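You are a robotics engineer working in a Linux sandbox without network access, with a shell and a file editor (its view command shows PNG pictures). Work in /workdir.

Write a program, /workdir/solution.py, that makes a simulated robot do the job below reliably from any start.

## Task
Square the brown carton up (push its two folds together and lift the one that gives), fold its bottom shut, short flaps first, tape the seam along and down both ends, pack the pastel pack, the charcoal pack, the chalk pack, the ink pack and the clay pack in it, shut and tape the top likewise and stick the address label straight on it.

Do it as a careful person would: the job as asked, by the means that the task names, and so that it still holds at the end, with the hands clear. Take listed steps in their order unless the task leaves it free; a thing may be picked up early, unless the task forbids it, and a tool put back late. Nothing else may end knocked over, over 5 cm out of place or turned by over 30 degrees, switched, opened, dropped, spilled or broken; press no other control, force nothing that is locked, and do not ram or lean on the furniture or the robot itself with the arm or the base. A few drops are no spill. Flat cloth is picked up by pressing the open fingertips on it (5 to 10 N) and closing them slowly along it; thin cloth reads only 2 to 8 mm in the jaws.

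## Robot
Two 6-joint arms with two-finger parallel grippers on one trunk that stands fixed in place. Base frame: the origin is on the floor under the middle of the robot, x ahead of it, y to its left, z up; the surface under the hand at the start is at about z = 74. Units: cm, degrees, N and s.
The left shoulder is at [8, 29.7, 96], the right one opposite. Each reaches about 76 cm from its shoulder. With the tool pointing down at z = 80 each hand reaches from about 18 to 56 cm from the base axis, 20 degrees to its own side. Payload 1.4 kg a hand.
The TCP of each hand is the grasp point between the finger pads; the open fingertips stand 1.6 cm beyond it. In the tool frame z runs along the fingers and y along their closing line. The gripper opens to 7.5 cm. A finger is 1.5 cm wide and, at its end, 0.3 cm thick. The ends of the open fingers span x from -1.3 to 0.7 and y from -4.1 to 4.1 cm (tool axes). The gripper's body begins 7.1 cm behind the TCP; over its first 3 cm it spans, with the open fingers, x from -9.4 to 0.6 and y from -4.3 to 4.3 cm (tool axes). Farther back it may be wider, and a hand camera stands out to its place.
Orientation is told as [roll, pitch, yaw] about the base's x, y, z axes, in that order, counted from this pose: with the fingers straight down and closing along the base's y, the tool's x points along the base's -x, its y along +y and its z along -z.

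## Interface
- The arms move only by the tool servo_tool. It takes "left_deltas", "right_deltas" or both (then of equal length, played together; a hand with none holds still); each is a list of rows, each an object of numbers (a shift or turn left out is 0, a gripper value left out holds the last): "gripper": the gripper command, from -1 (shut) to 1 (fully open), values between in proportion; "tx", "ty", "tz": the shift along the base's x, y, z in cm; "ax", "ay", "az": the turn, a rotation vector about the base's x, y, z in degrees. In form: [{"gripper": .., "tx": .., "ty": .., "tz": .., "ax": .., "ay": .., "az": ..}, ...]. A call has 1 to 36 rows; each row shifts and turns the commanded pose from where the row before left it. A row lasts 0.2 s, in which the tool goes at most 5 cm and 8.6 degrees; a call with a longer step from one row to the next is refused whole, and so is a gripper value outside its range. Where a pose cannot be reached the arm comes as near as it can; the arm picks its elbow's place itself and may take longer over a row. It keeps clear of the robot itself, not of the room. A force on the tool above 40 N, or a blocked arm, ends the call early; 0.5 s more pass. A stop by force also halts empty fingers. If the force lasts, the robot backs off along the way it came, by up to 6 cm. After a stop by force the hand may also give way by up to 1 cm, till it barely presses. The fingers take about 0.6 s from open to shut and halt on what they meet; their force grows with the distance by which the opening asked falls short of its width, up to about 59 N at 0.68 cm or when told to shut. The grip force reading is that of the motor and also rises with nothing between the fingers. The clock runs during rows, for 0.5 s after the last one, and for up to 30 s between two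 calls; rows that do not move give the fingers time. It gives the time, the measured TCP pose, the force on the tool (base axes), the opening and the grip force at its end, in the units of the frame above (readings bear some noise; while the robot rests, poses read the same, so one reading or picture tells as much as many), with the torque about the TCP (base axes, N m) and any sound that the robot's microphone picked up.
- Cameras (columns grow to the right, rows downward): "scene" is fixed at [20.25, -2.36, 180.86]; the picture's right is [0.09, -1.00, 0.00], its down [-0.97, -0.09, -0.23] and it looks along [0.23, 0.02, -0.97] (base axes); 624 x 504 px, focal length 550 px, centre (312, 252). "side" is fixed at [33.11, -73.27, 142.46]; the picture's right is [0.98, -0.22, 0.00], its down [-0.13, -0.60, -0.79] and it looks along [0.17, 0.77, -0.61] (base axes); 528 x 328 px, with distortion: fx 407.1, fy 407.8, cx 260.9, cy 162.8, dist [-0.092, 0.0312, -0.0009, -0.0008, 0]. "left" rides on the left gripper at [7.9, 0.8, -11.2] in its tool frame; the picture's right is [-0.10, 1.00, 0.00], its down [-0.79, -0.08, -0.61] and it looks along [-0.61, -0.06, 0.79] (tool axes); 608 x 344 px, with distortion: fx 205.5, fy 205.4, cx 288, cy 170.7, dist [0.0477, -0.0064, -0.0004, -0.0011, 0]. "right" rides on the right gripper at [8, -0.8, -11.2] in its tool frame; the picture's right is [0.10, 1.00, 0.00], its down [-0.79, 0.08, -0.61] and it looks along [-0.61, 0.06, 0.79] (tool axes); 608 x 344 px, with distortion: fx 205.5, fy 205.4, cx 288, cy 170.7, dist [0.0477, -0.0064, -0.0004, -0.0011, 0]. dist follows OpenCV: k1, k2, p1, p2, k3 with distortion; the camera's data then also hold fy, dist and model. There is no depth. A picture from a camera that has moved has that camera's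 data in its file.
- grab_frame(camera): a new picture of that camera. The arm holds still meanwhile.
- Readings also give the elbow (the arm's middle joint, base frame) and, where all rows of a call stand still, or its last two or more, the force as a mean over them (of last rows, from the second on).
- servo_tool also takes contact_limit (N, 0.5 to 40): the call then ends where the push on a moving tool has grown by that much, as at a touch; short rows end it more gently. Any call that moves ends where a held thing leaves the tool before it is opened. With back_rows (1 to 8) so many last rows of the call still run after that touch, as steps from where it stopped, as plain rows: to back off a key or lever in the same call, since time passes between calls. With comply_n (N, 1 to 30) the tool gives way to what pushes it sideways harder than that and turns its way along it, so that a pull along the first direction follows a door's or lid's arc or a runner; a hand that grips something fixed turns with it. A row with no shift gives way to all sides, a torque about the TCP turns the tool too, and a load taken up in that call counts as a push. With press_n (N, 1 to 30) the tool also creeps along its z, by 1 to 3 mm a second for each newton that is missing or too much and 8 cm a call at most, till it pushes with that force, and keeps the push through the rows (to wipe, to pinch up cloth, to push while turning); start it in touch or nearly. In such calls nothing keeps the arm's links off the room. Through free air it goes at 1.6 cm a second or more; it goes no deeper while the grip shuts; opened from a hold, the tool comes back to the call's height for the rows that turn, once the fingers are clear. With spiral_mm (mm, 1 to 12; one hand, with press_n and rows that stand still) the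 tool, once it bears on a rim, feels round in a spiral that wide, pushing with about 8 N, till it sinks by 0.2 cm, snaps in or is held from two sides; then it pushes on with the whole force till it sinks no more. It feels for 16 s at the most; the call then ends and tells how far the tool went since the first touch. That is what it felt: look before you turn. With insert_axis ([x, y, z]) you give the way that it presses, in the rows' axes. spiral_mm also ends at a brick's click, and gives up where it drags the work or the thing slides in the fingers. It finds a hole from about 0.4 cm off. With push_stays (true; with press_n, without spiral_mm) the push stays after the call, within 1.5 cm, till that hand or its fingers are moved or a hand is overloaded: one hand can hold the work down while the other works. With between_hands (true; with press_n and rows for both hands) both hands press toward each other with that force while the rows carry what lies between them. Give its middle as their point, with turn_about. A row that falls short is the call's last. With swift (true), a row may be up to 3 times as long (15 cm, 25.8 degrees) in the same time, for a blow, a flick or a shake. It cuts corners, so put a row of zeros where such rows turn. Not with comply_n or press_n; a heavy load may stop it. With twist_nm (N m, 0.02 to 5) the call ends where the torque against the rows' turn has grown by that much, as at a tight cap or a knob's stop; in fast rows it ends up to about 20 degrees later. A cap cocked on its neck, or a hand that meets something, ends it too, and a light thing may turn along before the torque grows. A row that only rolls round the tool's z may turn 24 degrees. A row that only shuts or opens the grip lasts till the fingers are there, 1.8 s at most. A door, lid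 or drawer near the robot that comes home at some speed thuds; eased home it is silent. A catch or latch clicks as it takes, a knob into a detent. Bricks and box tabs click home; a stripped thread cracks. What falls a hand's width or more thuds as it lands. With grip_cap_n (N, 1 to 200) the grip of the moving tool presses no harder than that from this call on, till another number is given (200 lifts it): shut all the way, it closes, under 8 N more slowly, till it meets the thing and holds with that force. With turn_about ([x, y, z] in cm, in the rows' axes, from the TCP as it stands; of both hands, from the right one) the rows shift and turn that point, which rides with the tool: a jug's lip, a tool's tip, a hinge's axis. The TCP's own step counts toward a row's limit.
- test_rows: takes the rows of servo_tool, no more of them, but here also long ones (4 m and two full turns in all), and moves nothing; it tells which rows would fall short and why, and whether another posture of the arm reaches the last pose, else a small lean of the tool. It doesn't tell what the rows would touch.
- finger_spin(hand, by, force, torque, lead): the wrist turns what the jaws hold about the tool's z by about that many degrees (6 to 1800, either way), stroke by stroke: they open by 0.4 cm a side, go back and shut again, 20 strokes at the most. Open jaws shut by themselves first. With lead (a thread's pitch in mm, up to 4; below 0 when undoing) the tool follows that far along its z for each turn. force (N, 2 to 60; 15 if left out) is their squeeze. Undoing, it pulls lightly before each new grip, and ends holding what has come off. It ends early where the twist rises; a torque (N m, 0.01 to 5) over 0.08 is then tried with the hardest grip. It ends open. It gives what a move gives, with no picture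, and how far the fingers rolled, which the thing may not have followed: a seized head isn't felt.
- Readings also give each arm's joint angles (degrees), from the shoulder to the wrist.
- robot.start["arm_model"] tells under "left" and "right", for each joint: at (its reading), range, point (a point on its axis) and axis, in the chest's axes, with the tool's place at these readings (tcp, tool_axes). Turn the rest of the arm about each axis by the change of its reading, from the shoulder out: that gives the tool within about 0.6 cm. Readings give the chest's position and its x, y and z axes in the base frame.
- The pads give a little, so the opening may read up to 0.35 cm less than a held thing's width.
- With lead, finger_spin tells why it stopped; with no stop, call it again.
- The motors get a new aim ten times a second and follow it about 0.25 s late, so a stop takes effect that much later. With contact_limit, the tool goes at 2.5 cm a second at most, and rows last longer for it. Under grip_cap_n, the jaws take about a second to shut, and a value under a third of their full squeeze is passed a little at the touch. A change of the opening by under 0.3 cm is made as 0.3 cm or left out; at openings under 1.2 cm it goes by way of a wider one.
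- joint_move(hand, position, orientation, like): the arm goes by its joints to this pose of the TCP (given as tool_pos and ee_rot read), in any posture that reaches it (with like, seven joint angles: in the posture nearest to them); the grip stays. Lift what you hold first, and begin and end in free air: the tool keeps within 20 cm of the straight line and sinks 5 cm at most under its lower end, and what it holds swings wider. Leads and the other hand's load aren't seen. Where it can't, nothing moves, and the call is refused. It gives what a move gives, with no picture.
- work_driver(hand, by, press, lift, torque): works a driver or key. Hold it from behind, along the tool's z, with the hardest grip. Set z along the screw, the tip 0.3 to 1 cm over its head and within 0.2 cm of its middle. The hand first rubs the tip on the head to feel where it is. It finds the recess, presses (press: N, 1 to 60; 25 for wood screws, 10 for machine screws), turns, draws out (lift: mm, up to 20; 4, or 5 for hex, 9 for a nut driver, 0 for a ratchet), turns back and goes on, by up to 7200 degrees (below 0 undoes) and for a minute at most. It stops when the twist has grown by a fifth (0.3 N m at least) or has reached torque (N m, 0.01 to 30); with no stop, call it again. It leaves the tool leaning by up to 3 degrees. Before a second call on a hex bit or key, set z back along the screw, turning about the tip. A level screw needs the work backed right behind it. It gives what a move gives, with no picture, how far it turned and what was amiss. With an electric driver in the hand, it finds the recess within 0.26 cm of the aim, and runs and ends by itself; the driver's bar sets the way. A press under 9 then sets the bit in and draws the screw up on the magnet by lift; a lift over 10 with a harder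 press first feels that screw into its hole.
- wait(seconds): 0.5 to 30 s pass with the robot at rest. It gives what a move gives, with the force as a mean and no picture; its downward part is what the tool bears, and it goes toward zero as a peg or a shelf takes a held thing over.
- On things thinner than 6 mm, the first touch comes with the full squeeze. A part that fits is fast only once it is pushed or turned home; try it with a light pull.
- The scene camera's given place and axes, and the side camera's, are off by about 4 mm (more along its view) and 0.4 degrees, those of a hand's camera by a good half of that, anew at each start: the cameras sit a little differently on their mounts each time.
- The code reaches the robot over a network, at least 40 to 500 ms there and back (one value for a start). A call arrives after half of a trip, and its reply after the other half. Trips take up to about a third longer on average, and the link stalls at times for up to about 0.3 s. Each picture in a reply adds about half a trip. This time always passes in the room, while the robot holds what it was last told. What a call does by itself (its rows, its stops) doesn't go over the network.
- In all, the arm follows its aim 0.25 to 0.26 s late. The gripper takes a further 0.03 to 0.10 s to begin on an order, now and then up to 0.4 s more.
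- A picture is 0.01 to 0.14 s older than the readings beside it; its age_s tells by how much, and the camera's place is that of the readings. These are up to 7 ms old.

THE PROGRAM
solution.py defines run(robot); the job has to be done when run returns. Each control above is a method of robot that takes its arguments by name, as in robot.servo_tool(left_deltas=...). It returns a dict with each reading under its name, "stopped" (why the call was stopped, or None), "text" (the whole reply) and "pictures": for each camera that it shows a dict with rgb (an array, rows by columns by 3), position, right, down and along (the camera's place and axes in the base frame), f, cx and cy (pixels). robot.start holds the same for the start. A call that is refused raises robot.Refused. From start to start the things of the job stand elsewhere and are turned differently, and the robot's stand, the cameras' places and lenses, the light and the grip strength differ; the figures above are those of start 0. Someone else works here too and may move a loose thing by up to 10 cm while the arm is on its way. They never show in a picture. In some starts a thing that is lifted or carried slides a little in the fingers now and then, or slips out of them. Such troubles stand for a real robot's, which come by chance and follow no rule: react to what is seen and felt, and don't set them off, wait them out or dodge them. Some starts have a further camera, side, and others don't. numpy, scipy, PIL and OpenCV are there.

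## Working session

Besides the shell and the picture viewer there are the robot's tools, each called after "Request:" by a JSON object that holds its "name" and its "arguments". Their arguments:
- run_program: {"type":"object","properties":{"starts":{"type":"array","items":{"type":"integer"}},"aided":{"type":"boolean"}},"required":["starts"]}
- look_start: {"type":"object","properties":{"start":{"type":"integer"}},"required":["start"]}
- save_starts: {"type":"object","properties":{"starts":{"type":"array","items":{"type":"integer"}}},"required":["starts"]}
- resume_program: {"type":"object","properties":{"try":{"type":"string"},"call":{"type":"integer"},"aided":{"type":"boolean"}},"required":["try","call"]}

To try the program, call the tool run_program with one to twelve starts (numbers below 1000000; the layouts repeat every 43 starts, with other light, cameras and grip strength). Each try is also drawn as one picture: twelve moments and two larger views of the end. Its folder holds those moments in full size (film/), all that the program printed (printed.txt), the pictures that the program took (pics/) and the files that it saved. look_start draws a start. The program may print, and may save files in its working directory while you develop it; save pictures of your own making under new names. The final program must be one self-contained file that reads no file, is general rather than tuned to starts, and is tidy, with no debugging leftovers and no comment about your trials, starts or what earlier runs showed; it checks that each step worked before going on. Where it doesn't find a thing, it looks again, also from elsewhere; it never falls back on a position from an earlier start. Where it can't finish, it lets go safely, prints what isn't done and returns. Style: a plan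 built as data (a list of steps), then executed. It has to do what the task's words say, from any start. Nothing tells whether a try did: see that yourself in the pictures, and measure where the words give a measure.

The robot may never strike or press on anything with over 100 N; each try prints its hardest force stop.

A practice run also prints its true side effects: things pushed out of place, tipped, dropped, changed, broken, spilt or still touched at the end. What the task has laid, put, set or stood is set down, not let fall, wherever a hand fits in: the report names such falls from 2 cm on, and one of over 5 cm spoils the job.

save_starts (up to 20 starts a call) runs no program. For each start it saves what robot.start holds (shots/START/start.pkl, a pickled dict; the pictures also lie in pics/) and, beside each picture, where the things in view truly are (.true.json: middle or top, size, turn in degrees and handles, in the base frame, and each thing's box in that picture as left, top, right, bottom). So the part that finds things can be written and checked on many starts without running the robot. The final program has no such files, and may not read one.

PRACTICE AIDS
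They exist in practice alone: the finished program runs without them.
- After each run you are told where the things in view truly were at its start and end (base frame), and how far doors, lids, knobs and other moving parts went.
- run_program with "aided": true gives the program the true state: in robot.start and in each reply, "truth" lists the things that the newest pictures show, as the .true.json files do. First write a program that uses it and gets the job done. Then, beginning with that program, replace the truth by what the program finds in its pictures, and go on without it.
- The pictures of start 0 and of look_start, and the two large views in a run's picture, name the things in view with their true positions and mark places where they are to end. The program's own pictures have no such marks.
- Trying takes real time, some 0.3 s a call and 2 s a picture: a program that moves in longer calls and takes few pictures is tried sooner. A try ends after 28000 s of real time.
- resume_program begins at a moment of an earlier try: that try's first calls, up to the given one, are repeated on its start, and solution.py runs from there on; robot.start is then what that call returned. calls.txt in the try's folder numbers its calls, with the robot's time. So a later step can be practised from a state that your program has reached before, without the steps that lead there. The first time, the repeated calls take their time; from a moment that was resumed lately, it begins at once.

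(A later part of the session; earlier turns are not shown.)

```bash
cd /workdir; cat parts/p2*.py parts/p3*.py
```

```text
# ---------------------------------------------------------------- pictures

# Hues as (log red/green, log blue/green), counted from the blue mat's.
HUES = {
    "mat": [(0, 0), (0.08, -0.03), (-0.06, 0.04)],
    "grey": [(0.24, -0.17), (0.32, -0.25)],
    "brown": [(0.48, -0.48), (0.56, -0.58)],
    "orange": [(0.7, -0.72), (0.82, -0.95), (0.92, -1.3)],
    "yellow": [(0.42, -0.9), (0.5, -1.3)],
    "red": [(0.72, -0.3), (1.0, -0.34), (1.35, -0.5)],
    "green": [(0.05, -0.42), (-0.15, -0.56), (-0.35, -0.72)],
    "blue": [(0.1, 0.17), (0, 0.3), (-0.12, 0.45)],
}
COLOURS = list(HUES) + ["dark", "white", "hidden"]
HIDDEN = COLOURS.index("hidden")
MAT_TONE = vec(-0.25, 0.16, 4.7)
CORNERS = np.array([(x, y, z) for x in (-1, 1) for y in (-1, 1) for z in (-1, 1)])


def colour_map(rgb):
    """For each pixel, its place in COLOURS."""
    log = np.log(cv2.GaussianBlur(rgb.astype(np.float32), (0, 0), 0.6) + 4)
    tone = np.stack([log[..., 0] - log[..., 1], log[..., 2] - log[..., 1], log.mean(-1)], -1)
    mat = (norm(tone[..., :2] - MAT_TONE[:2]) < 0.2) & (tone[..., 2] > 3.8)
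    tone -= np.median(tone[mat], 0) if mat.sum() > 3000 else MAT_TONE
    colours = np.argmin([np.min([np.hypot(tone[..., 0] - a, tone[..., 1] - b) for a, b in hues], 0) for hues in HUES.values()], 0)
    mat = (norm(tone[..., :2]) < 0.1).astype(np.float32)
    light = tone[..., 2] - cv2.blur(mat * tone[..., 2], (51, 51)) / (cv2.blur(mat, (51, 51)) + 0.02)
    grey = colours == COLOURS.index("grey")
    colours[grey & (light < -0.3)] = COLOURS.index("dark")
    colours[grey & (light > 0.3)] = COLOURS.index("white")
    return colours.astype(np.uint8)


def corners(solid):
    centre, rotation, half = solid
    return centre + (CORNERS * half) @ rotation.T


def hand_parts(pose, width):
    """The fingers and the gripper's body as convex sets of points."""
    finger = np.array([(x, y, z) for z, wide, thick in ((1.8, 1.2, 0.5), (-4.5, 7, 2.4), (-7.1, 9, 2.4))
                       for x in (0.9, -wide) for y in (width / 2 - 0.15, width / 2 + thick)])
    body = corners(block((-4.4, 0, -8.6), (5.2, 5.5, 1.7)))
    return [pose[0] + part @ pose[1].T for part in (finger, finger * (1, -1, 1), body)]


class View:
    """A picture sorted into colours, with the robot's own arms blanked."""

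    def __init__(self, picture, rig=None, correction=(0, np.eye(3))):
        rotation = Rotation.from_matrix(np.array([picture[name] for name in ("right", "down", "along")]).T).as_matrix()
        self.origin, self.axes = compose(correction, (vec(*picture["position"]), rotation))
        self.focal = vec(picture["f"], picture.get("fy", picture["f"]))
        self.centre = vec(picture["cx"], picture["cy"])
        self.rgb = picture["rgb"]
        if "dist" in picture:
            matrix = np.array([(self.focal[0], 0, self.centre[0]), (0, self.focal[1], self.centre[1]), (0, 0, 1)])
            self.rgb = cv2.undistort(self.rgb, matrix, vec(*picture["dist"]))
        self.colours = colour_map(self.rgb)
        hidden = (self.rgb.max(-1) == 0).astype(np.uint8) if "dist" in picture else np.zeros_like(self.colours)
        for hand in SIDE if rig else ():
            pose = rig.pose(hand)
            hidden |= self.outline(hand_parts(pose, rig.width(hand)))
            if norm(pose[0] - self.origin) > 15:
                centres, radii = arm_balls(hand, inverse(hand, *pose)[0], hand_balls(0)[-4:])
                for pixel, depth, radius in zip(self.project(centres), self.depth(centres), radii + 1):
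                    if depth > radius:
                        cv2.circle(hidden, tuple(pixel.astype(int).tolist()), int(self.focal[0] * radius / depth), 1, -1)
        self.colours[hidden > 0] = HIDDEN

    def depth(self, points):
        return (points - self.origin) @ self.axes[:, 2]

    def project(self, points):
        local = (points - self.origin) @ self.axes
        return self.centre + self.focal * np.clip(local[..., :2] / np.maximum(local[..., 2:], 0.5), -20, 20)

    def on_level(self, pixels, z):
        """Where the sight lines of pixels meet a height."""
        rays = np.concatenate([(pixels - self.centre) / self.focal, np.ones_like(pixels[..., :1])], -1) @ self.axes.T
        return self.origin + rays * (z - self.origin[2]) / np.minimum(rays[..., 2:], -1e-3)

    def weights(self, other=0.0, **weights):
        return np.array([weights.get(name, 0 if name == "hidden" else other) for name in COLOURS], np.float32)[self.colours]

    def colour_at(self, points):
        pixels = self.project(points).round().astype(int)
        inside = ((pixels >= 0) & (pixels < self.colours.shape[::-1])).all(-1)
        pixels = pixels * inside[..., None]
        return np.array(COLOURS)[np.where(inside, self.colours[pixels[..., 1], pixels[..., 0]], HIDDEN)]

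    def outline(self, parts):
        """The pixels that convex sets of points cover."""
        mask = np.zeros_like(self.colours)
        for part in parts:
            if self.depth(part).max() > 1:
                cv2.fillConvexPoly(mask, cv2.convexHull((self.project(part) * 16).round().astype(np.int32)), 1, shift=4)
        return mask

    def blank(self, *solids):
        self.colours[self.outline([corners(solid) for solid in solids]) > 0] = HIDDEN

    def share(self, parts, *colours):
        """The part of an outline's visible pixels that has one of these colours, and their number."""
        seen = self.colours[(self.outline(parts) > 0) & (self.colours != HIDDEN)]
        return np.isin(seen, [COLOURS.index(name) for name in colours]).sum() / max(len(seen), 1), len(seen)

    def patches(self, z, least, *colours):
        """The points, at a height, of each patch of these colours that covers so many square cm; largest first."""
        mask = np.isin(self.colours, [COLOURS.index(name) for name in colours]).astype(np.uint8)
        mask = cv2.morphologyEx(cv2.morphologyEx(mask, cv2.MORPH_OPEN, np.ones((2, 2))), cv2.MORPH_CLOSE, np.ones((3, 3)))
        count, labels, stats, _ = cv2.connectedComponentsWithStats(mask)
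        found = []
        for label in 1 + np.flatnonzero(stats[1:, 4] > 12):
            points = self.on_level(np.argwhere(labels == label)[:, ::-1].astype(float), z)
            area = np.sum(self.depth(points) ** 3) / self.focal.prod() / (self.origin[2] - z)
            if area > least:
                found.append((area, points))
        return [points for _, points in sorted(found, key=lambda item: -item[0])]

    def spots(self, z, apart, *colours):
        """The thickest spots of these colours, at a height and so far apart."""
        mask = np.isin(self.colours, [COLOURS.index(name) for name in colours]).astype(np.uint8)
        thickness = cv2.distanceTransform(cv2.morphologyEx(mask, cv2.MORPH_CLOSE, np.ones((2, 2))), cv2.DIST_L2, 5)
        rows, columns = np.nonzero((thickness >= cv2.dilate(thickness, np.ones((7, 7)))) & (thickness > 1.5))
        points = self.on_level(np.stack([columns, rows], -1).astype(float), z)
        sizes, found = thickness[rows, columns] * self.depth(points) / self.focal[0], []
        for i in np.argsort(-sizes):
            if 0.45 < sizes[i] < 5 and all(norm(points[i, :2] - other) > apart for other in found):
                found.append(points[i, :2])
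        return found

    def fit(self, layers, starts, steps, doubt=lambda values: 0):
        """The values with which a shape best covers its colours.

        Each layer is a function from values to convex parts, with a weight for each pixel.
        """
        def cost(values):
            return doubt(values) - sum(cv2.sumElems(cv2.copyTo(weights, self.outline(shape(values))))[0] for shape, weights in layers)

        def refine(values, scale):
            simplex = values + scale * np.vstack([np.zeros(len(steps)), np.diag(steps)])
            return minimize(cost, values, method="Nelder-Mead", options=dict(initial_simplex=simplex, xatol=0.1 * scale, fatol=1e9)).x

        best = min((refine(values, 1) for values in sorted((vec(*start) for start in starts), key=cost)[:4]), key=cost)
        return refine(refine(best, 0.5), 0.25)

# ---------------------------------------------------------------- the things; a place is (x, y, yaw)

PACKS = {"pastel": ("orange", vec(8.5, 5.6, 2.4)), "charcoal": ("dark", vec(10, 4, 2.2)),
         "chalk": ("green", vec(8.2, 5.2, 2.8)), "ink": ("blue", vec(6.2, 4.2, 4)), "clay": ("red", vec(7, 4.5, 2.4))}
LABEL, LABEL_Z = vec(11.4, 7.6, 0), 81.5
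GUN_Z, ROLL, ROLLER, GUN_WEIGHT_AT = 76.9, vec(13, 2.6, 0), vec(23.5, -3.5, 0), vec(11, 1, 0)
HALF_LONG, HALF_SHORT, FLAP = 11.2, 7.7, 7.5
BOTTOM_UP, UPRIGHT, LID = 91.3, 84.3, 0.55  # the heights of the upper short flaps' creases, and of the shut lid over them


def on(place, local, z=0):
    """Points given in a place's own axes, their heights counted from z."""
    return vec(place[0], place[1], z) + np.asarray(local) @ turn(Z, place[2]).T


def standing(place, size, floor=TABLE):
    return block((place[0], place[1], floor + size[2] / 2), vec(*size) / 2, turn(Z, place[2]))


def disc(centre, radius, low, high):
    return np.array([centre + vec(radius * cos(a), radius * sin(a), z) for a in range(0, 360, 20) for z in (low, high)])


def flat_panels(place):
    panels = ((7.5, 22, 25.3, 0.2), (-11, 15, 24.5, 0.4), (11, 15, 24.5, 0.8), (-7.5, 22, 25.3, 1.1))
    return [block(on(place, (s, 0, up), TABLE), (long / 2, wide / 2, 0.18), turn(Z, place[2])) for s, long, wide, up in panels]


def flat_shape(place):
    return [corners(panel) for panel in flat_panels(place)]


def gun_handle(place):
    return [on(place, corners(block((0.3, 0, 0), (6.3, 1.15, 1.5))), GUN_Z), on(place, disc(ROLL, 3.6, 2.7, 2.8), GUN_Z)]


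def gun_roll(place):
    return [on(place, disc(ROLL, 5.3, -2.4, 2.4), GUN_Z)]


def label_shape(place, z=LABEL_Z):
    return [corners(standing(place, LABEL, z))]


def middle(points):
    return points[:, :2].mean(0)


def find_flat(view, near=None):
    """The place of the flat carton; its yaw runs along its length, to the left."""
    weights = view.weights(brown=1, mat=-1)
    spots = [near[:2]] if near is not None else [middle(p) for p in view.patches(TABLE, 60, "brown") if middle(p)[0] < 70]
    starts = [(x + dx, y + dy, yaw) for x, y in spots[:3] for dx in (-4, 0, 4) for dy in (-4, 0, 4) for yaw in range(50, 131, 10)]
    if starts:
        place = view.fit([(flat_shape, weights)], starts, (2, 2, 5))
        if view.share(flat_shape(place), "brown")[0] > 0.85:
            return place
    return None


def axes(place):
    """The ways along the carton to its left end, and across it away from the robot."""
    return turn(Z, place[2]) @ X, turn(Z, place[2]) @ -Y


def tube_shape(place):
    """The walls of the squared carton that lies on a short side; a fourth value is the angle at its corners."""
    along, across = axes(place)
    foot = [at_height(place, TABLE) + side * HALF_SHORT * along for side in (-1, 1)]
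    ring = foot + [point + 2 * HALF_LONG * (sin(place[3]) * Z + cos(place[3]) * along) for point in foot[::-1]]
    return [np.array([point + end * across for point in (ring[i - 1], ring[i]) for end in (-12.4, 12.4)]) for i in range(4)]


def carton_shape(place, crease, short, long):
    """The standing carton with its flaps folded by these angles; a fourth value is the angle at its corners."""
    a, b = turn(Z, place[2] + (90 - place[3]) / 2) @ X * HALF_LONG, turn(Z, place[2] + (90 + place[3]) / 2) @ X * HALF_SHORT
    parts, floor = [], []
    for out, edge, angle in ((a, b, short), (-a, b, short), (b, a, long), (-b, a, long)):
        rim = at_height(place, crease + 0.2) + out + np.array([edge, -edge])
        inward = -unit(out - edge * (out @ edge) / (edge @ edge))
        floor.append(rim - (crease + 0.2 - TABLE) * Z)
        parts += [np.vstack([rim, floor[-1]]), np.vstack([rim, rim + FLAP * (cos(angle) * Z + sin(angle) * inward)])]
    return parts + [np.vstack(floor)] * (crease == UPRIGHT)


def find_brown(view, shape, near, slack=4):
    """The place and corner angle with which a shape of the carton fits the picture."""
    weights = view.weights(brown=1, orange=0.5, mat=-1)
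    expected, scale = np.r_[near[:3], 90], vec(1, 1, 4, slack)
    far = [middle(patch) for patch in view.patches(TABLE + 10, 80, "brown", "orange") if norm(middle(patch) - near[:2]) < 25]
    for starts in ([expected + (x, y, yaw, 0) for x in (-2, 0, 2) for y in (-2, 0, 2) for yaw in (-10, 0, 10)],
                   [(x, y, near[2] + yaw, 90) for x, y in far[:2] for yaw in range(-90, 90, 15)]):
        if starts:
            place = view.fit([(shape, weights)], starts, (1, 1, 4, 4), lambda values: 4 * np.abs((values - expected) / scale).sum())
            bare, count = view.share(shape(place), "mat")
            brown = view.share(shape(place), "brown", "orange")[0]
            if bare < 0.06 and brown > 0.55 and count > 0.35 * view.outline(shape(place)).sum():
                return place
    return None


def find_pack(view, name, likely, floor=TABLE):
    """The place of a pack that lies flat at a height, at a spot that is likely."""
    colour, size = PACKS[name]

    def shape(place, grown=0):
        return [corners(standing(place, size + (grown, grown, 0), floor))]

    def band(place):
        return [on(place, size * [(x, y, 1) for x in (0.14, 0.42) for y in (-0.46, 0.46)], floor)]

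    body = view.weights(-1, **{"grey": 0.3, "white": 0.3, "brown": -0.7, colour: 1})
    layers = [(shape, 1.3 * body), (lambda place: shape(place, 1.6), -0.3 * body), (band, view.weights(white=0.7, **{colour: -0.7}))]
    best, best_mark = None, 0.55
    for x, y in [spot for spot in view.spots(floor + size[2], 4, colour) if likely(spot)][:8]:
        starts = [(x + d * cos(yaw), y + d * sin(yaw), yaw) for yaw in range(0, 360, 20) for d in (0, 1.5, 3)]
        place = view.fit(layers, starts, (1, 1, 8))
        (own, count), (wide, wide_count) = (view.share(shape(place, grown), colour, "white", "grey") for grown in (0, 2.4))
        spill = (wide * wide_count - own * count) / max(wide_count - count, 1)
        mark = min(own, 3 * view.share(shape(place), colour)[0], 0.2 + view.share(band(place), "white", "grey")[0],
                   1.3 * count / max(view.outline(shape(place)).sum(), 1)) - 0.6 * max(spill - 0.25, 0)
        if mark > best_mark:
            best, best_mark = place, mark
    return best


def find_gun(view, near=None):
    """The place of the tape gun's handle; its yaw points to the nose."""
    layers = [(gun_handle, view.weights(-1, red=1)), (gun_roll, view.weights(-1, red=0.5, orange=1, yellow=0.5, brown=0.4))]
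    spots = [middle(patch) for patch in view.patches(GUN_Z + 2, 8, "red")]
    starts = [(*(spot - turn(Z, yaw)[:2] @ part), yaw) for spot in spots for part in (0 * ROLL, ROLL) for yaw in range(-180, 180, 15)]
    starts = starts if near is None else [near] + [start for start in starts if norm(near[:2] - start[:2]) < 14]
    if starts:
        place = view.fit(layers, starts, (1, 1, 5))
        (red, count), (roll, _) = view.share(gun_handle(place)[:1], "red"), view.share(gun_roll(place), "red", "orange", "brown")
        if red > 0.7 and roll > 0.7 and count > 0.4 * view.outline(gun_handle(place)[:1]).sum() > 0:
            return place
    return None


def find_label(view, z=LABEL_Z, near=None):
    """The place of the address label; its yaw runs along its length."""
    weights = view.weights(-1, white=1, grey=-0.2, dark=-0.5)
    best, best_mark = None, 0.45
    for patch in view.patches(z, 25, "white"):
        x, y = middle(patch)
        if np.ptp(patch, axis=0).max() > 20 or (norm(near[:2] - (x, y)) > 14 if near is not None else not (45 < x < 95 and -45 < y < 5)):
            continue
        place = view.fit([(lambda p: label_shape(p, z), weights)], [(x, y, yaw) for yaw in range(-90, 90, 10)], (1, 1, 5))
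        rim = on(place, [(x, y, 0) for x in range(-2, 7) for y in (-4.8, 4.8)], z)
        mark = view.share(label_shape(place, z), "white", "grey")[0] - np.mean(view.colour_at(rim) == "white")
        if mark > best_mark:
            best, best_mark = vec(place[0], place[1], wrap(place[2], 180)), mark
    return best


def find_room(view):
    """The table's front edge, and solids for the wall, the board and the cloth."""
    patches = view.patches(TABLE, 40, "mat")
    if not patches:
        raise Failed("the table is not in view")
    mat = np.vstack([patch for patch in patches if abs(middle(patch)[1] - 5) < 50 and 15 < middle(patch)[0] < 95])
    front, left = np.percentile(mat[:, 0], 0.3), np.percentile(mat[:, 1], 99.8)
    lines = np.arange(0, 31, 3)
    ends = np.array([np.max(mat[abs(mat[:, 1] - y) < 1, 0], initial=55) for y in lines])
    slope = np.median([(ends[j] - ends[i]) / (lines[j] - lines[i]) for j in range(len(lines)) for i in range(j)])
    board = (np.median(ends - slope * lines), 0, -np.degrees(np.arctan(np.clip(slope, -0.3, 0.3))))
    solids = {"wall": block((50, max(left, 40) + 6, 110), (90, 5, 60)),
              "board": block(on(board, (5, 12, 95)), (5, 32, 21), turn(Z, board[2]))}
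    cloth = [patch for patch in view.patches(TABLE + 2, 25, "yellow") if middle(patch)[1] < -30]
    low, high = np.percentile(cloth[0], (0.5, 99.5), axis=0) if cloth else (vec(35, -70, 76), vec(65, -42, 76))
    solids["cloth"] = block((low + high) / 2, (high - low) / 2 + (0, 0, 3))
    return front, solids


def around(place, distance):
    return lambda spot: norm(spot - place[:2]) < distance
```

```bash
cd /workdir; cat parts/p4*.py; cat dev/t_cal2.py dev/t_cal.py dev/calfit2.py
```

```text
# ---------------------------------------------------------------- looking round

TIP = vec(0, 0, 1.6)
PARKED = {"left": (vec(11, 11, 99), turn(Z, -80) @ DOWN), "right": (vec(11, -47, 99), turn(Z, -80) @ DOWN)}
ASIDE = (vec(30, 28, 97), turn(Z, -40) @ DOWN)
# Joint angles, the same for both arms: high ones to search from, and unlike ones that show how far the joints are off.
LOOKOUTS = np.array([(0, 0, 82, 86, 90, 0), (25, 12, 72, 84, 90, -5), (15, -18, 100, 84, 90, 35)])
POSTURES = np.array([(29, 12, 112, 65, 95, -75), (55, 43, 74, 61, 110, -95), (8, 14, 103, 65, 85, 38),
                     (28, 42, 86, 41, 51, 92), (-2, 12, 141, -8, 44, 103)])


def leaning(towards, lean, roll=0):
    """Tool axes with the fingers leant from straight down towards a heading; unrolled, the camera is underneath."""
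    return turn(Z, towards) @ turn(Y, -lean) @ DOWN @ turn(Z, roll)


def margin(hand, *poses):
    return inverse(hand, *stacked(poses))[1].min()


def footprint(place, size, z=TABLE + 1):
    """Points that cover a thing's outline at a height."""
    return on(place, [(x * size[0], y * size[1], 0) for x in np.linspace(-0.5, 0.5, 5) for y in (-0.5, 0, 0.5)], z)


class Job(Rig):
    """The robot with what it knows of the things."""

    def __init__(self, robot):
        super().__init__(robot)
        self.offset, self.front, self.work, self.places = np.zeros(3), None, None, {}
        self.crease, self.flaps, self.grasp = BOTTOM_UP, (0, 0), None
        self.solids["wall"] = block((50, 47, 110), (90, 5, 60))
        self.solids["things"] = block((60, 0, TABLE), (45, 70, 8))

    def picture(self, camera):
        return self.call("grab_frame", camera=camera)["pictures"][camera]

    def view(self, camera="scene"):
        return View(self.picture(camera), self, self.correction(camera))

    def correction(self, camera):
        if camera in SIDE:
            return compose(self.pose(camera), undo(self.read_pose(camera)))
        return self.offset * (camera == "scene"), np.eye(3)

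    def views(self, name):
        """Looks at a thing: first as the arms are, then with them out of the way, then from elsewhere."""
        yield self.view()
        self.park(*[hand for hand in SIDE if not len(self.load[hand])])
        yield self.view()
        if "side" in self.robot.start["pictures"]:
            yield self.view("side")
        hand = "right" if name in ("gun", "label") else "left"
        for q in LOOKOUTS:
            if not len(self.load[hand]) and self.clearance(hand, q) > 2:
                self.travel(hand, forward(hand, q)[:2], hold=2)
                yield self.view(hand)

    def park(self, *hands):
        for hand in hands:
            if norm(self.aim[hand][0] - PARKED[hand][0]) > 3:
                self.travel(hand, PARKED[hand])

    def room(self, hand, poses, width=0, ignore=()):
        """The least joint margin and the least gap of an arm at these poses."""
        q, margins = inverse(hand, *stacked(poses))
        return margins.min(), self.clearance(hand, q, width, ignore, other=False).min() if margins.min() > 0 else 0

    def gap(self, points, *ignore):
        return min(block_distance(solid, points).min() for name, solid in self.solids.items() if not name.startswith(("table", *ignore)))

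    def note(self, name, place):
        """Keeps a thing's place, and its bulk as something to keep clear of."""
        self.places[name] = place
        if name in PACKS:
            self.solids[name] = standing(place, PACKS[name][1])
        elif name == "flat":
            self.solids["carton"] = standing(place, (37.5, 25, 1.2))
        elif name == "tube":
            self.solids["carton"] = standing(place, (16.5, 25, 22.8))
        elif name == "carton":
            self.solids["carton"] = standing(place, (22.8, 15.8, self.crease + LID - TABLE + FLAP * cos(min(self.flaps))))
        elif name == "label":
            self.solids["feeder"] = standing((*on(place, (2.6, 0, 0))[:2], place[2]), (12, 12, LABEL_Z - TABLE))
        elif name == "gun":
            self.solids["gun handle"] = standing((*on(place, (1, 0, 0))[:2], place[2]), (14, 2.4, 4.5))
            for yaw in (0, 60, 120):
                self.solids[f"gun roll {yaw}"] = standing((*on(place, ROLL)[:2], yaw), (9.8, 5.6, 5.6))
            self.solids["gun nose"] = standing((*on(place, (21, -2, 0))[:2], place[2]), (7.5, 5.5, 5.8))

    def forget(self, name):
        self.solids = {key: solid for key, solid in self.solids.items() if not key.startswith(name)}

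    def on_table(self, spot):
        return self.front < spot[0] < self.front + 55 and -25 < spot[1] < 55 and all(
            block_distance(self.solids[name], at_height(spot, TABLE + 2)) > -1 for name in ("wall", "board", "carton") if name in self.solids)

    def seek(self, view, name):
        """Looks for a thing in one picture, and notes it. Tells whether it was seen."""
        if name in PACKS:
            view.blank(*[(centre, rotation, half + 0.8) for key, (centre, rotation, half) in self.solids.items() if key.startswith(("feeder", "gun"))])
            place = find_pack(view, name, self.on_table)
        elif name == "tube":
            place = find_brown(view, tube_shape, self.places[name], 0.5)
        elif name == "carton":
            place = find_brown(view, lambda values: carton_shape(values, self.crease, *self.flaps), self.places[name])
        elif name == "label":
            place = find_label(view)
        else:
            place = {"flat": find_flat, "gun": find_gun}[name](view, self.places.get(name))
        dbg(self, "seek", name, place)
        if place is not None:
            self.note(name, place)
        return place is not None

    def find(self, name):
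        if not any(self.seek(view, name) for view in self.views(name)):
            raise Failed(f"the {name} is nowhere to be seen")
        return self.places[name]

    def seek_near(self, name):
        """Looks at a pack with the left hand's camera, else from elsewhere. Tells how far it is from where it was."""
        known = self.places[name]
        place = find_pack(self.view("left"), name, around(known, 15))
        dbg(self, "seek near", name, place)
        if place is None:
            self.find(name)
            return np.inf
        self.note(name, place)
        return norm((place - known)[:2])

    def moved(self, name, by=1.5):
        """Looks again as the arms are, and tells whether a thing is no longer where it was."""
        known = self.places[name]
        return self.seek(self.view(), name) and max(norm((self.places[name] - known)[:2]), abs(self.places[name][2] - known[2]) / 5) > by


class Sighting:
    """A hand camera's picture, which tells how far the outlines of things on the mat lie from where they should."""

    def __init__(self, hand, pose, view):
        self.hand, self.view, self.q = hand, view, inverse(hand, *pose)[0]
        self.mount, self.points = compose(undo(pose), (view.origin, view.axes)), np.zeros((0, 3))
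        mat, hidden = (view.colours == COLOURS.index("mat")).astype(np.uint8), view.colours == HIDDEN
        mat = cv2.morphologyEx(cv2.morphologyEx(mat, cv2.MORPH_OPEN, np.ones((3, 3))), cv2.MORPH_CLOSE, np.ones((3, 3)))
        hidden[[0, -1]] = hidden[:, [0, -1]] = True
        mat = mat[tuple(distance_transform_edt(hidden, return_indices=True)[1])] > 0
        self.inside = cv2.GaussianBlur(np.where(mat, distance_transform_edt(mat) - 0.5, 0.5 - distance_transform_edt(~mat)), (0, 0), 1)
        self.free = distance_transform_edt(~hidden)

    def sample(self, image):
        return map_coordinates(image, self.view.project(self.points).T[::-1], order=1, mode="nearest")

    def misses(self, bias, offset):
        camera = compose(forward(self.hand, self.q + bias), self.mount)
        self.view.origin, self.view.axes = camera[0] - vec(*offset, 0), camera[1]
        return self.sample(self.inside)

    def choose(self, solids, within):
        """Takes the points on the outline of the solids that are in plain view and near the mat's border."""
        parts = [corners(solid) for solid in solids]
        self.points = np.vstack([np.linspace(part[i], part[i ^ bit], int(norm(part[i] - part[i ^ bit]) / 1.2) + 2)[1:-1]
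                                 for part in parts for i in range(8) for bit in (1, 2, 4) if i & bit])
        rim = self.sample(distance_transform_edt(self.view.outline(parts))) < 1.1
        self.points = self.points[rim & (self.sample(self.free) > 3) & (self.view.depth(self.points) > 3)]
        count = len(self.points)
        self.points = self.points[abs(self.sample(self.inside)) < within]
        return count


def fit_bias(sightings, flat, packs):
    """How far the joints of both arms and the scene camera's places are off, and how well that fits."""
    def misses(values):
        return [each.misses(values[:6] if each.hand == "left" else values[6:12], values[12:]) for each in sightings]

    values, spread = np.zeros(14), np.r_[np.tile((1.2, 1.2, 1.2, 2.2, 2.2, 2.2), 2), 0.7, 0.7]
    for solids, within in ((flat, 60), (flat, 24), (flat + packs, 10), (flat + packs, 4)):
        misses(values)
        count = sum(each.choose(solids, within) for each in sightings)
        values = least_squares(lambda v: np.r_[np.arcsinh(np.concatenate(misses(v)) * 6 / within), 3 * v / spread], values, xtol=1e-3).x
    return values, (abs(np.concatenate(misses(values))) < 2).sum() / max(count, 300)


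def calibrate(job):
    """Looks at the things with both hands in several postures, and so learns where the hands truly are."""
    sightings = []
    for hand in SIDE:
        for q in POSTURES:
            job.travel(hand, forward(hand, q)[:2], width=0, hold=2)
            picture = job.picture(hand)
            sightings.append(Sighting(hand, job.read_pose(hand), View(picture, job)))
        job.park(hand)
    values, fit = fit_bias(sightings, flat_panels(job.places["flat"]), [job.solids[name] for name in PACKS if name in job.places])
    dbg(job, "bias", values, 100 * fit)
    if fit < 0.55 or job.moved("flat", 0.8):
        raise Failed("the hands' pictures do not agree with the scene camera's")
    job.bias, job.offset = {"left": values[:6], "right": values[6:12]}, job.offset + vec(*values[12:], 0)
    job.aim = {hand: job.corrected(hand, job.asked[hand]) for hand in SIDE}
    job.forget("things")


def choose_work_place(job):
    """The spot where the carton can turn freely, in good reach and with room for the gun's nose at its right end."""
    def cost(spot):
        outline = np.vstack([footprint((*spot, yaw), (22.8, 15.8)) for yaw in (90, 115, 145)])
        nose = on((*spot, TAPING_YAW), [(s, 0, 5) for s in (-14, -17)], TABLE)
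        return (norm((spot - (40.5, 0)) * (1, 0.7)) + 4 * max(0, job.front + 9.5 - spot[0])
                + 4 * max(0, 2 - job.gap(outline, "carton", "mount", "gun", *PACKS)) + 4 * max(0, 3 - job.gap(nose, "carton", "gun", *PACKS)))

    return min((vec(x, y) for x in np.arange(39, 44, 0.5) for y in np.arange(-2, 2.6, 0.5)), key=cost)


def survey(job):
    """Finds the room and all the things."""
    job.park(*SIDE)
    view = job.view()
    job.front, solids = find_room(view)
    job.solids.update(solids)
    for name in [name for name in ("flat", "label", "gun", *PACKS) if not job.seek(view, name)]:
        job.find(name)
    job.places["gun home"], job.work = job.places["gun"], choose_work_place(job)
    dbg(job, "work", job.work, job.front)
from dv import *
class R_(Job):
    def __init__(s,r): s.reading=r; s.bias=dict.fromkeys(SIDE,np.zeros(6))
def sight(run):
    g,_=resume(None,run+'/ck_00.pkl'); S=[]
    for f in sorted(glob.glob('/workdir/runs/%s/p0*_s01_[lr]*.pkl'%run)):
        d=pickle.load(open(f,'rb')); h=f[:-4].split('_')[-1]; r=R_(d['r']); S.append(Sighting(h,r.read_pose(h),View(d['P'],r)))
    return g,S
if __name__=='__main__':
    g,S=sight(sys.argv[1]); flat,packs=flat_panels(g.places['flat']),[g.solids[k] for k in PACKS]
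    t=time.time(); v,fit=fit_bias(S,flat,packs); print(v,fit,time.time()-t); ims=[]
    for s in S:
        s.choose(flat+packs,99); im=s.view.rgb[:,:,::-1].copy(); im[s.inside>0]//=2; im[s.free==0]=80
        for q,e in zip(s.view.project(s.points),s.sample(s.inside)): cv2.circle(im,tuple(q.round().astype(int).tolist()),1,(0,0,255) if abs(e)>2 else (0,255,0),-1)
        ims.append(im[:290,40:568])
    cv2.imwrite('../v/m.png',np.vstack([np.hstack(ims[i:i+3]) for i in (0,3,6)]))
from dv import *
REF={10:((0,.6,-.7,1.4,.3,-2.9),(-1.8,1.6,-1.2,2.1,-2.5,2.9)),39:((-.2,.9,-1.4,2.5,1.9,0),(1.4,-1.4,1.9,-3.3,2.4,3.5)),14:((.7,-.2,.6,-1.2,1.6,1),(-.6,1.5,-1.7,2.1,.2,-2))}
W=[(V(42,y,z),leaning(hd,l,ro)) for y,z,hd,l,ro in ((12,96,-75,28,90),(12,88,-75,50,0),(0,78,0,0,70),(20,76,0,0,0),(0,92,-35,40,0),(5,82,-90,42,-70),(-8,95,10,70,0))]
Q=np.array([inverse('left',*p)[0] for p in W])
for n in REF:
    g,_=resume(None,'%s_start%d/ck_02.pkl'%(sys.argv[1],n))
    for h,r in zip(SIDE,REF[n]):
        a,b,c=forward(h,Q+r),forward(h,Q+g.bias[h]),forward(h,Q)
        print(n,h,'before',norm(a[0]-c[0]).round(1),'after',norm(a[0]-b[0]).round(1),'mean',(b[0]-a[0]).mean(0).round(1),'rot',np.mean([norm(turn_between(x,y)) for x,y in zip(a[1],b[1])]).round(1))
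import sys; a=sys.argv[1:]; sys.argv=sys.argv[:1]
from calfit import *
from t_cal2 import *
REF={10:((0,.6,-.7,1.4,.3,-2.9),(-1.8,1.6,-1.2,2.1,-2.5,2.9)),39:((-.2,.9,-1.4,2.5,1.9,0),(1.4,-1.4,1.9,-3.3,2.4,3.5)),14:((.7,-.2,.6,-1.2,1.6,1),(-.6,1.5,-1.7,2.1,.2,-2))}
for n in REF:
    for s in load('088_start%d'%n):
        p=pred(s,V(*REF[n][s['h']=='right']),np.zeros(6)); R=s['pose'][1]
        print(n,s['h'][0],'n%d rms%.1f sd%.1f'%(s['n'],s['rms'],np.sqrt(np.trace(s['cov'][3:,3:]))),s['q'].round().astype(int),'g',grav(s['h'],s['q'])[3:].round(1),'tip',(tiperr(s,s['v'])-tiperr(s,p)).round(1),'rot',(s['v']-p)[3:].round(1),((s['v']-p)[3:]@R).round(1))
```

```bash
cd /workdir; cat parts/p5*.py
```

```text
# ---------------------------------------------------------------- squaring the carton and standing it up

JAWS = 3.5
SHUT_TIP, OUTER_TIP = vec(-0.3, 0, 1.6), vec(-0.3, JAWS / 2, 1.6)
LYING_YAW, FOLDING_YAW, TAPING_YAW = 100, 105, 145


def fold_axes(hand, yaw, lean, pitch=0):
    return turn(Z, yaw - 90) @ turn(X, -lean * SIDE[hand]) @ turn(Y, -pitch) @ DOWN


def notch(angle):
    """Where a corner of this angle lies between the half open fingers."""
    return vec(-0.3, 0, 1.6 - JAWS / 2 * cos(angle / 2) / sin(angle / 2))


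def beside_folds(place, aside, up):
    along, across = axes(place)
    middle = at_height(place, TABLE + up) + aside * across
    return {hand: placing(SHUT_TIP, middle + 20 * side * along, fold_axes(hand, place[2], 32 * (side > 0))) for hand, side in SIDE.items()}


def reach_folds(job):
    """Sets the shut fingertips on the table beside the two folds. Tells how far from their middle they are."""
    def mark(aside):
        rooms = [job.room(hand, [pose, shifted(pose, 4 * Z)], 0, ("table", "carton"))
                 for hand, pose in beside_folds(job.places["flat"], aside, 0).items()]
        return sum(min(joints, 10) / 3 + 2 * min(gap, 1.2) for joints, gap in rooms) - 0.15 * abs(aside)

    for _ in range(3):
        aside = max(np.arange(-3.5, 3.6, 0.5), key=mark)
        for hand, pose in beside_folds(job.places["flat"], aside, 7).items():
            job.travel(hand, pose, width=0, hold=1)
        if not job.moved("flat"):
            break
    for up, speed in ((2, 1.2), (-0.6, 0.3)):
        job.follow({hand: [shifted(pose, job.aim[hand][0] - job.pose(hand)[0])]
                    for hand, pose in beside_folds(job.places["flat"], aside, up).items()}, speed, hold=1)
    dbg(job, "touch", aside, mark(aside), [job.spot(hand, SHUT_TIP) for hand in SIDE], job.force("left"), job.force("right"))
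    if max(job.spot(hand, SHUT_TIP)[2] for hand in SIDE) > TABLE + 1.5:
        raise Failed("a fingertip found no room beside its fold")
    return aside


class Folds:
    """Pushes the flat carton's folds together between a fingertip of each hand."""

    def __init__(self, job, spot):
        self.job, self.spots, self.yaw = job, {"left": spot, "right": SHUT_TIP}, job.places["flat"][2]
        self.along = axes(job.places["flat"])[0]
        self.left = self.tip("left")
        self.right = at_height(self.left - 37.4 * self.along, self.tip("right")[2] + 0.1)

    def tip(self, hand):
        return self.job.spot(hand, self.spots[hand])

    def squeeze(self, force, lean, tilt=0, down=0):
        """Pushes with the left fold lifted to a tilt, and tells how far apart the fingertips are."""
        left = self.left - 37 * (1 - cos(tilt)) * self.along + 37 * sin(tilt) * Z
        push = force * unit(self.right - left)
        self.job.follow({"left": [bearing("left", self.spots["left"], left, fold_axes("left", self.yaw, lean), push - down * Z)],
                         "right": [self.pusher(-push)]}, speed=1, spin=3, hold=1)
        return norm(self.tip("left") - self.tip("right"))

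    def pusher(self, force):
        return bearing("right", SHUT_TIP, self.right, fold_axes("right", self.yaw, 0), force - Z)

    def buckle(self, lean, down):
        """Pushes ever harder while lifting the left fold. Tells whether it gave."""
        self.job.line("right", self.pusher(3 * self.along), speed=1, hold=1)
        gaps = [self.squeeze(7, lean, down=down)]
        dbg(self.job, "height", self.tip("left")[2] - self.left[2])
        self.left, self.right = self.tip("left"), self.tip("right")
        for force in range(8, 27, 3):
            gaps.append(self.squeeze(force, lean + 25, 18))
            if gaps[-1] < max(gaps) - 1:
                break
        dbg(self.job, "gaps", force, vec(*gaps), "truth")
        return 1 < max(gaps) - gaps[-1] < 3.5

    def lay_down(self, lean):
        self.squeeze(5, lean + 25, 18)
        self.left, self.right = self.left - 2 * self.along, self.right - 2 * self.along
        self.squeeze(4, lean, 1)
        self.left, self.right = self.left + 1.2 * self.along + 0.3 * Z, self.right - 0.8 * self.along
        self.squeeze(0, lean, 1)


def raise_tip(job, height):
    level = job.pose("left")[0][2] + height
    for _ in range(10):
        if level - job.pose("left")[0][2] > 0.07:
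            job.shift("left", Z * min(level - job.pose("left")[0][2] + 0.15, 0.5), hold=1)


def loosen(job, height):
    """Makes the creases give for the first time: a fingertip at this height has to meet the left fold at its very hinge."""
    raise_tip(job, height)
    folds = Folds(job, SHUT_TIP)
    gave = folds.buckle(32, 0 if height else 2)
    folds.lay_down(32)
    return gave


def straddle_fold(job, floor):
    """Brings the left hand's half open fingers over the left fold, the outer one just over the table."""
    tip, yaw = job.spot("left", SHUT_TIP), job.places["flat"][2]
    over, down = (placing(OUTER_TIP, at_height(tip, floor + up), fold_axes("left", yaw, 15)) for up in (3, 0.2))
    job.line("left", shifted(job.aim["left"], 3 * Z), over, width=JAWS, hold=2)
    job.line("left", shifted(down, job.aim["left"][0] - job.pose("left")[0]), speed=0.5, hold=1)
    job.settle("left", down[0], 0.15)
    dbg(job, "straddled", job.spot("left", OUTER_TIP)[2] - floor, "truth")


def open_up(job, aside):
    """Opens the buckled carton while sliding it to the work place, and bends its creases so far that it stays square."""
    start, first = at_height(job.spot("right", SHUT_TIP), TABLE + 1), job.places["flat"][2]
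    along, across = axes((0, 0, LYING_YAW))
    end = at_height(job.work, TABLE + 1) - 6 * along + aside * across
    pitch = np.clip(2 * (job.work[0] - 34), 0, 25)

    def wall(yaw, angle):
        return cos(angle) * axes((0, 0, yaw))[0] + sin(angle) * Z

    def left(foot, yaw, angle, seat, push=None, out=0):
        corner = foot + 15.3 * wall(yaw, 0) + (22.2 + out) * wall(yaw, angle) + 0.2 * Z
        force = min(12, 0.15 * norm(foot - corner) / sin(angle)) * unit(foot - corner) if push is None else push * wall(yaw, angle + 90)
        share = min(1, (angle - 35) / 45)
        force = force - seat * wall(yaw, angle)
        spot = (1 - share) * OUTER_TIP + share * notch(angle)
        return bearing("left", spot, corner, fold_axes("left", yaw, min(60, 90 - angle / 2), pitch * share), force), force

    def pusher(foot, yaw, lean, force):
        return bearing("right", SHUT_TIP, foot, fold_axes("right", yaw, lean), force * wall(yaw, 0))

    def cage(angle, back=0):
        corner = foot + 22.2 * wall(LYING_YAW, angle) + (0.2 + out / 2) * Z
        return backed(placing(notch(162 - 0.8 * angle) + 0.5 * Z, corner, fold_axes("right", LYING_YAW, 18 + 0.3 * angle, pitch)), back)

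    for angle, share, lean in ((50, 0.2, 4), (65, 0.6, 15), (80, 1, 28)):
        foot, yaw = start + share * (end - start), first + share * (LYING_YAW - first)
        aim, force = left(foot, yaw, angle, 1)
        job.follow({"left": [aim], "right": [pusher(foot, yaw, lean, 1.5 - force @ wall(yaw, 0))]}, speed=1.5, spin=3)
        dbg(job, "opening", angle, "truth")
    foot = at_height(job.spot("right", SHUT_TIP), TABLE + 0.3)
    job.follow({"left": [left(foot, LYING_YAW, 86, 3, 1.5)[0]], "right": [pusher(foot, LYING_YAW, 30, 1.5)]})
    out = np.clip(norm(job.spot("left", notch(88)) - 0.2 * Z - foot - 15.3 * along) - 22.2, -1, 3)
    dbg(job, "upright", out, "truth")
    job.shift("right", 5 * Z - 6 * along, speed=2)
    job.line("right", cage(88, 7), width=JAWS)
    job.line("right", cage(88), speed=1.5)
    for angles, seat, push, rest in (((105, 122, 138), 3, 1.5, 20), ((120, 100, 84), 2, 0, 0.5)):
        job.follow({"left": [left(foot, LYING_YAW, angle, seat, push, out)[0] for angle in angles],
                    "right": [cage(angle) for angle in angles]}, speed=2, spin=4)
        job.wait(rest)
        dbg(job, "bent", "truth")
    job.follow({hand: [backed(job.aim[hand], 5)] for hand in SIDE}, speed=1.5, hold=2)
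    job.note("tube", vec(*(foot + HALF_SHORT * along - aside * across)[:2], LYING_YAW))


def square(job):
    for height in (0, 0.3, 0.45):
        job.find("flat")
        aside = reach_folds(job)
        floor = job.spot("left", SHUT_TIP)[2]
        if loosen(job, height):
            straddle_fold(job, floor)
            folds = Folds(job, OUTER_TIP)
            if folds.buckle(15, 0):
                open_up(job, aside)
                job.find("tube")
                return
            folds.lay_down(15)
        job.follow({hand: [shifted(job.aim[hand], 7 * Z)] for hand in SIDE})
    raise Failed("neither fold gave")


def flap_pinch(centre, yaw, tipped, lead, depth=5):
    """The pose that holds the upper short flap of the lying carton when that is tipped up by an angle."""
    body = turn(Z, yaw) @ turn(Y, tipped)
    flap = body @ turn(Y, lead)
    return placing(TIP, centre + body @ vec(-4.7, 0.5, 11) - (FLAP - depth) * flap[:, 0], flap @ turn(Z, -32) @ frame(X, Y))


def stand_up(job):
    """Takes the carton by a bottom flap and stands it on its top flaps."""
    def entering(depth, lead, up):
        point, rotation = flap_pinch(centre, yaw, 0, 0, depth)
        return placing(TIP, point + rotation @ TIP + up * Z, turn(turn(Z, yaw) @ Y, lead) @ rotation)

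    job.park("right")
    for _ in range(3):
        place = job.places["tube"]
        centre, yaw = at_height(place, 85.3) + HALF_LONG * 2 * cos(place[3]) * axes(place)[0], place[2] - 90
        job.travel("left", entering(-3, 22, 2), width=OPEN, hold=1)
        if not job.moved("tube", 2.5):
            break
    job.line("left", entering(5, 14, 0.5), speed=1.5, hold=1)
    job.grip("left", 0)
    dbg(job, "pinched", job.width("left"), "truth")
    if not 0.1 < job.width("left") < 1:
        raise Failed("the fingers missed the flap")
    keys, path = [vec(0, yaw, *centre, 14)], []
    for tipped, towards, share in ((16, max(yaw, 0), 0), (45, 28, 0.6), (60, 52, 1), (72, 72, 1), (88, FOLDING_YAW, 1)):
        keys.append(vec(tipped, towards, *(centre[:2] + share * (job.work - centre[:2])), 77 + 12.5 * sin(tipped) + HALF_LONG * cos(tipped),
                        max(26 * sin(tipped) - 11 * cos(tipped), 6)))
        for key in np.linspace(*keys[-2:], int(np.abs(keys[-1] - keys[-2])[:2].max() / 4) + 2)[1:]:
            path.append(flap_pinch(key[2:5], key[1], key[0], key[5]))
    job.line("left", *path, hold=2)
    stood = at_height(job.work, 86.4)
    job.line("left", flap_pinch(stood + 0.2 * Z, FOLDING_YAW, 90, 8), flap_pinch(stood, FOLDING_YAW, 90, 0), speed=1, spin=3, hold=1)
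    job.grip("left", 3.75)
    job.line("left", flap_pinch(stood, FOLDING_YAW, 90, 0, -3), speed=2, hold=1)
    job.crease, job.flaps = BOTTOM_UP, (0, 0)
    job.note("carton", vec(*job.work, FOLDING_YAW))
    job.find("carton")
```

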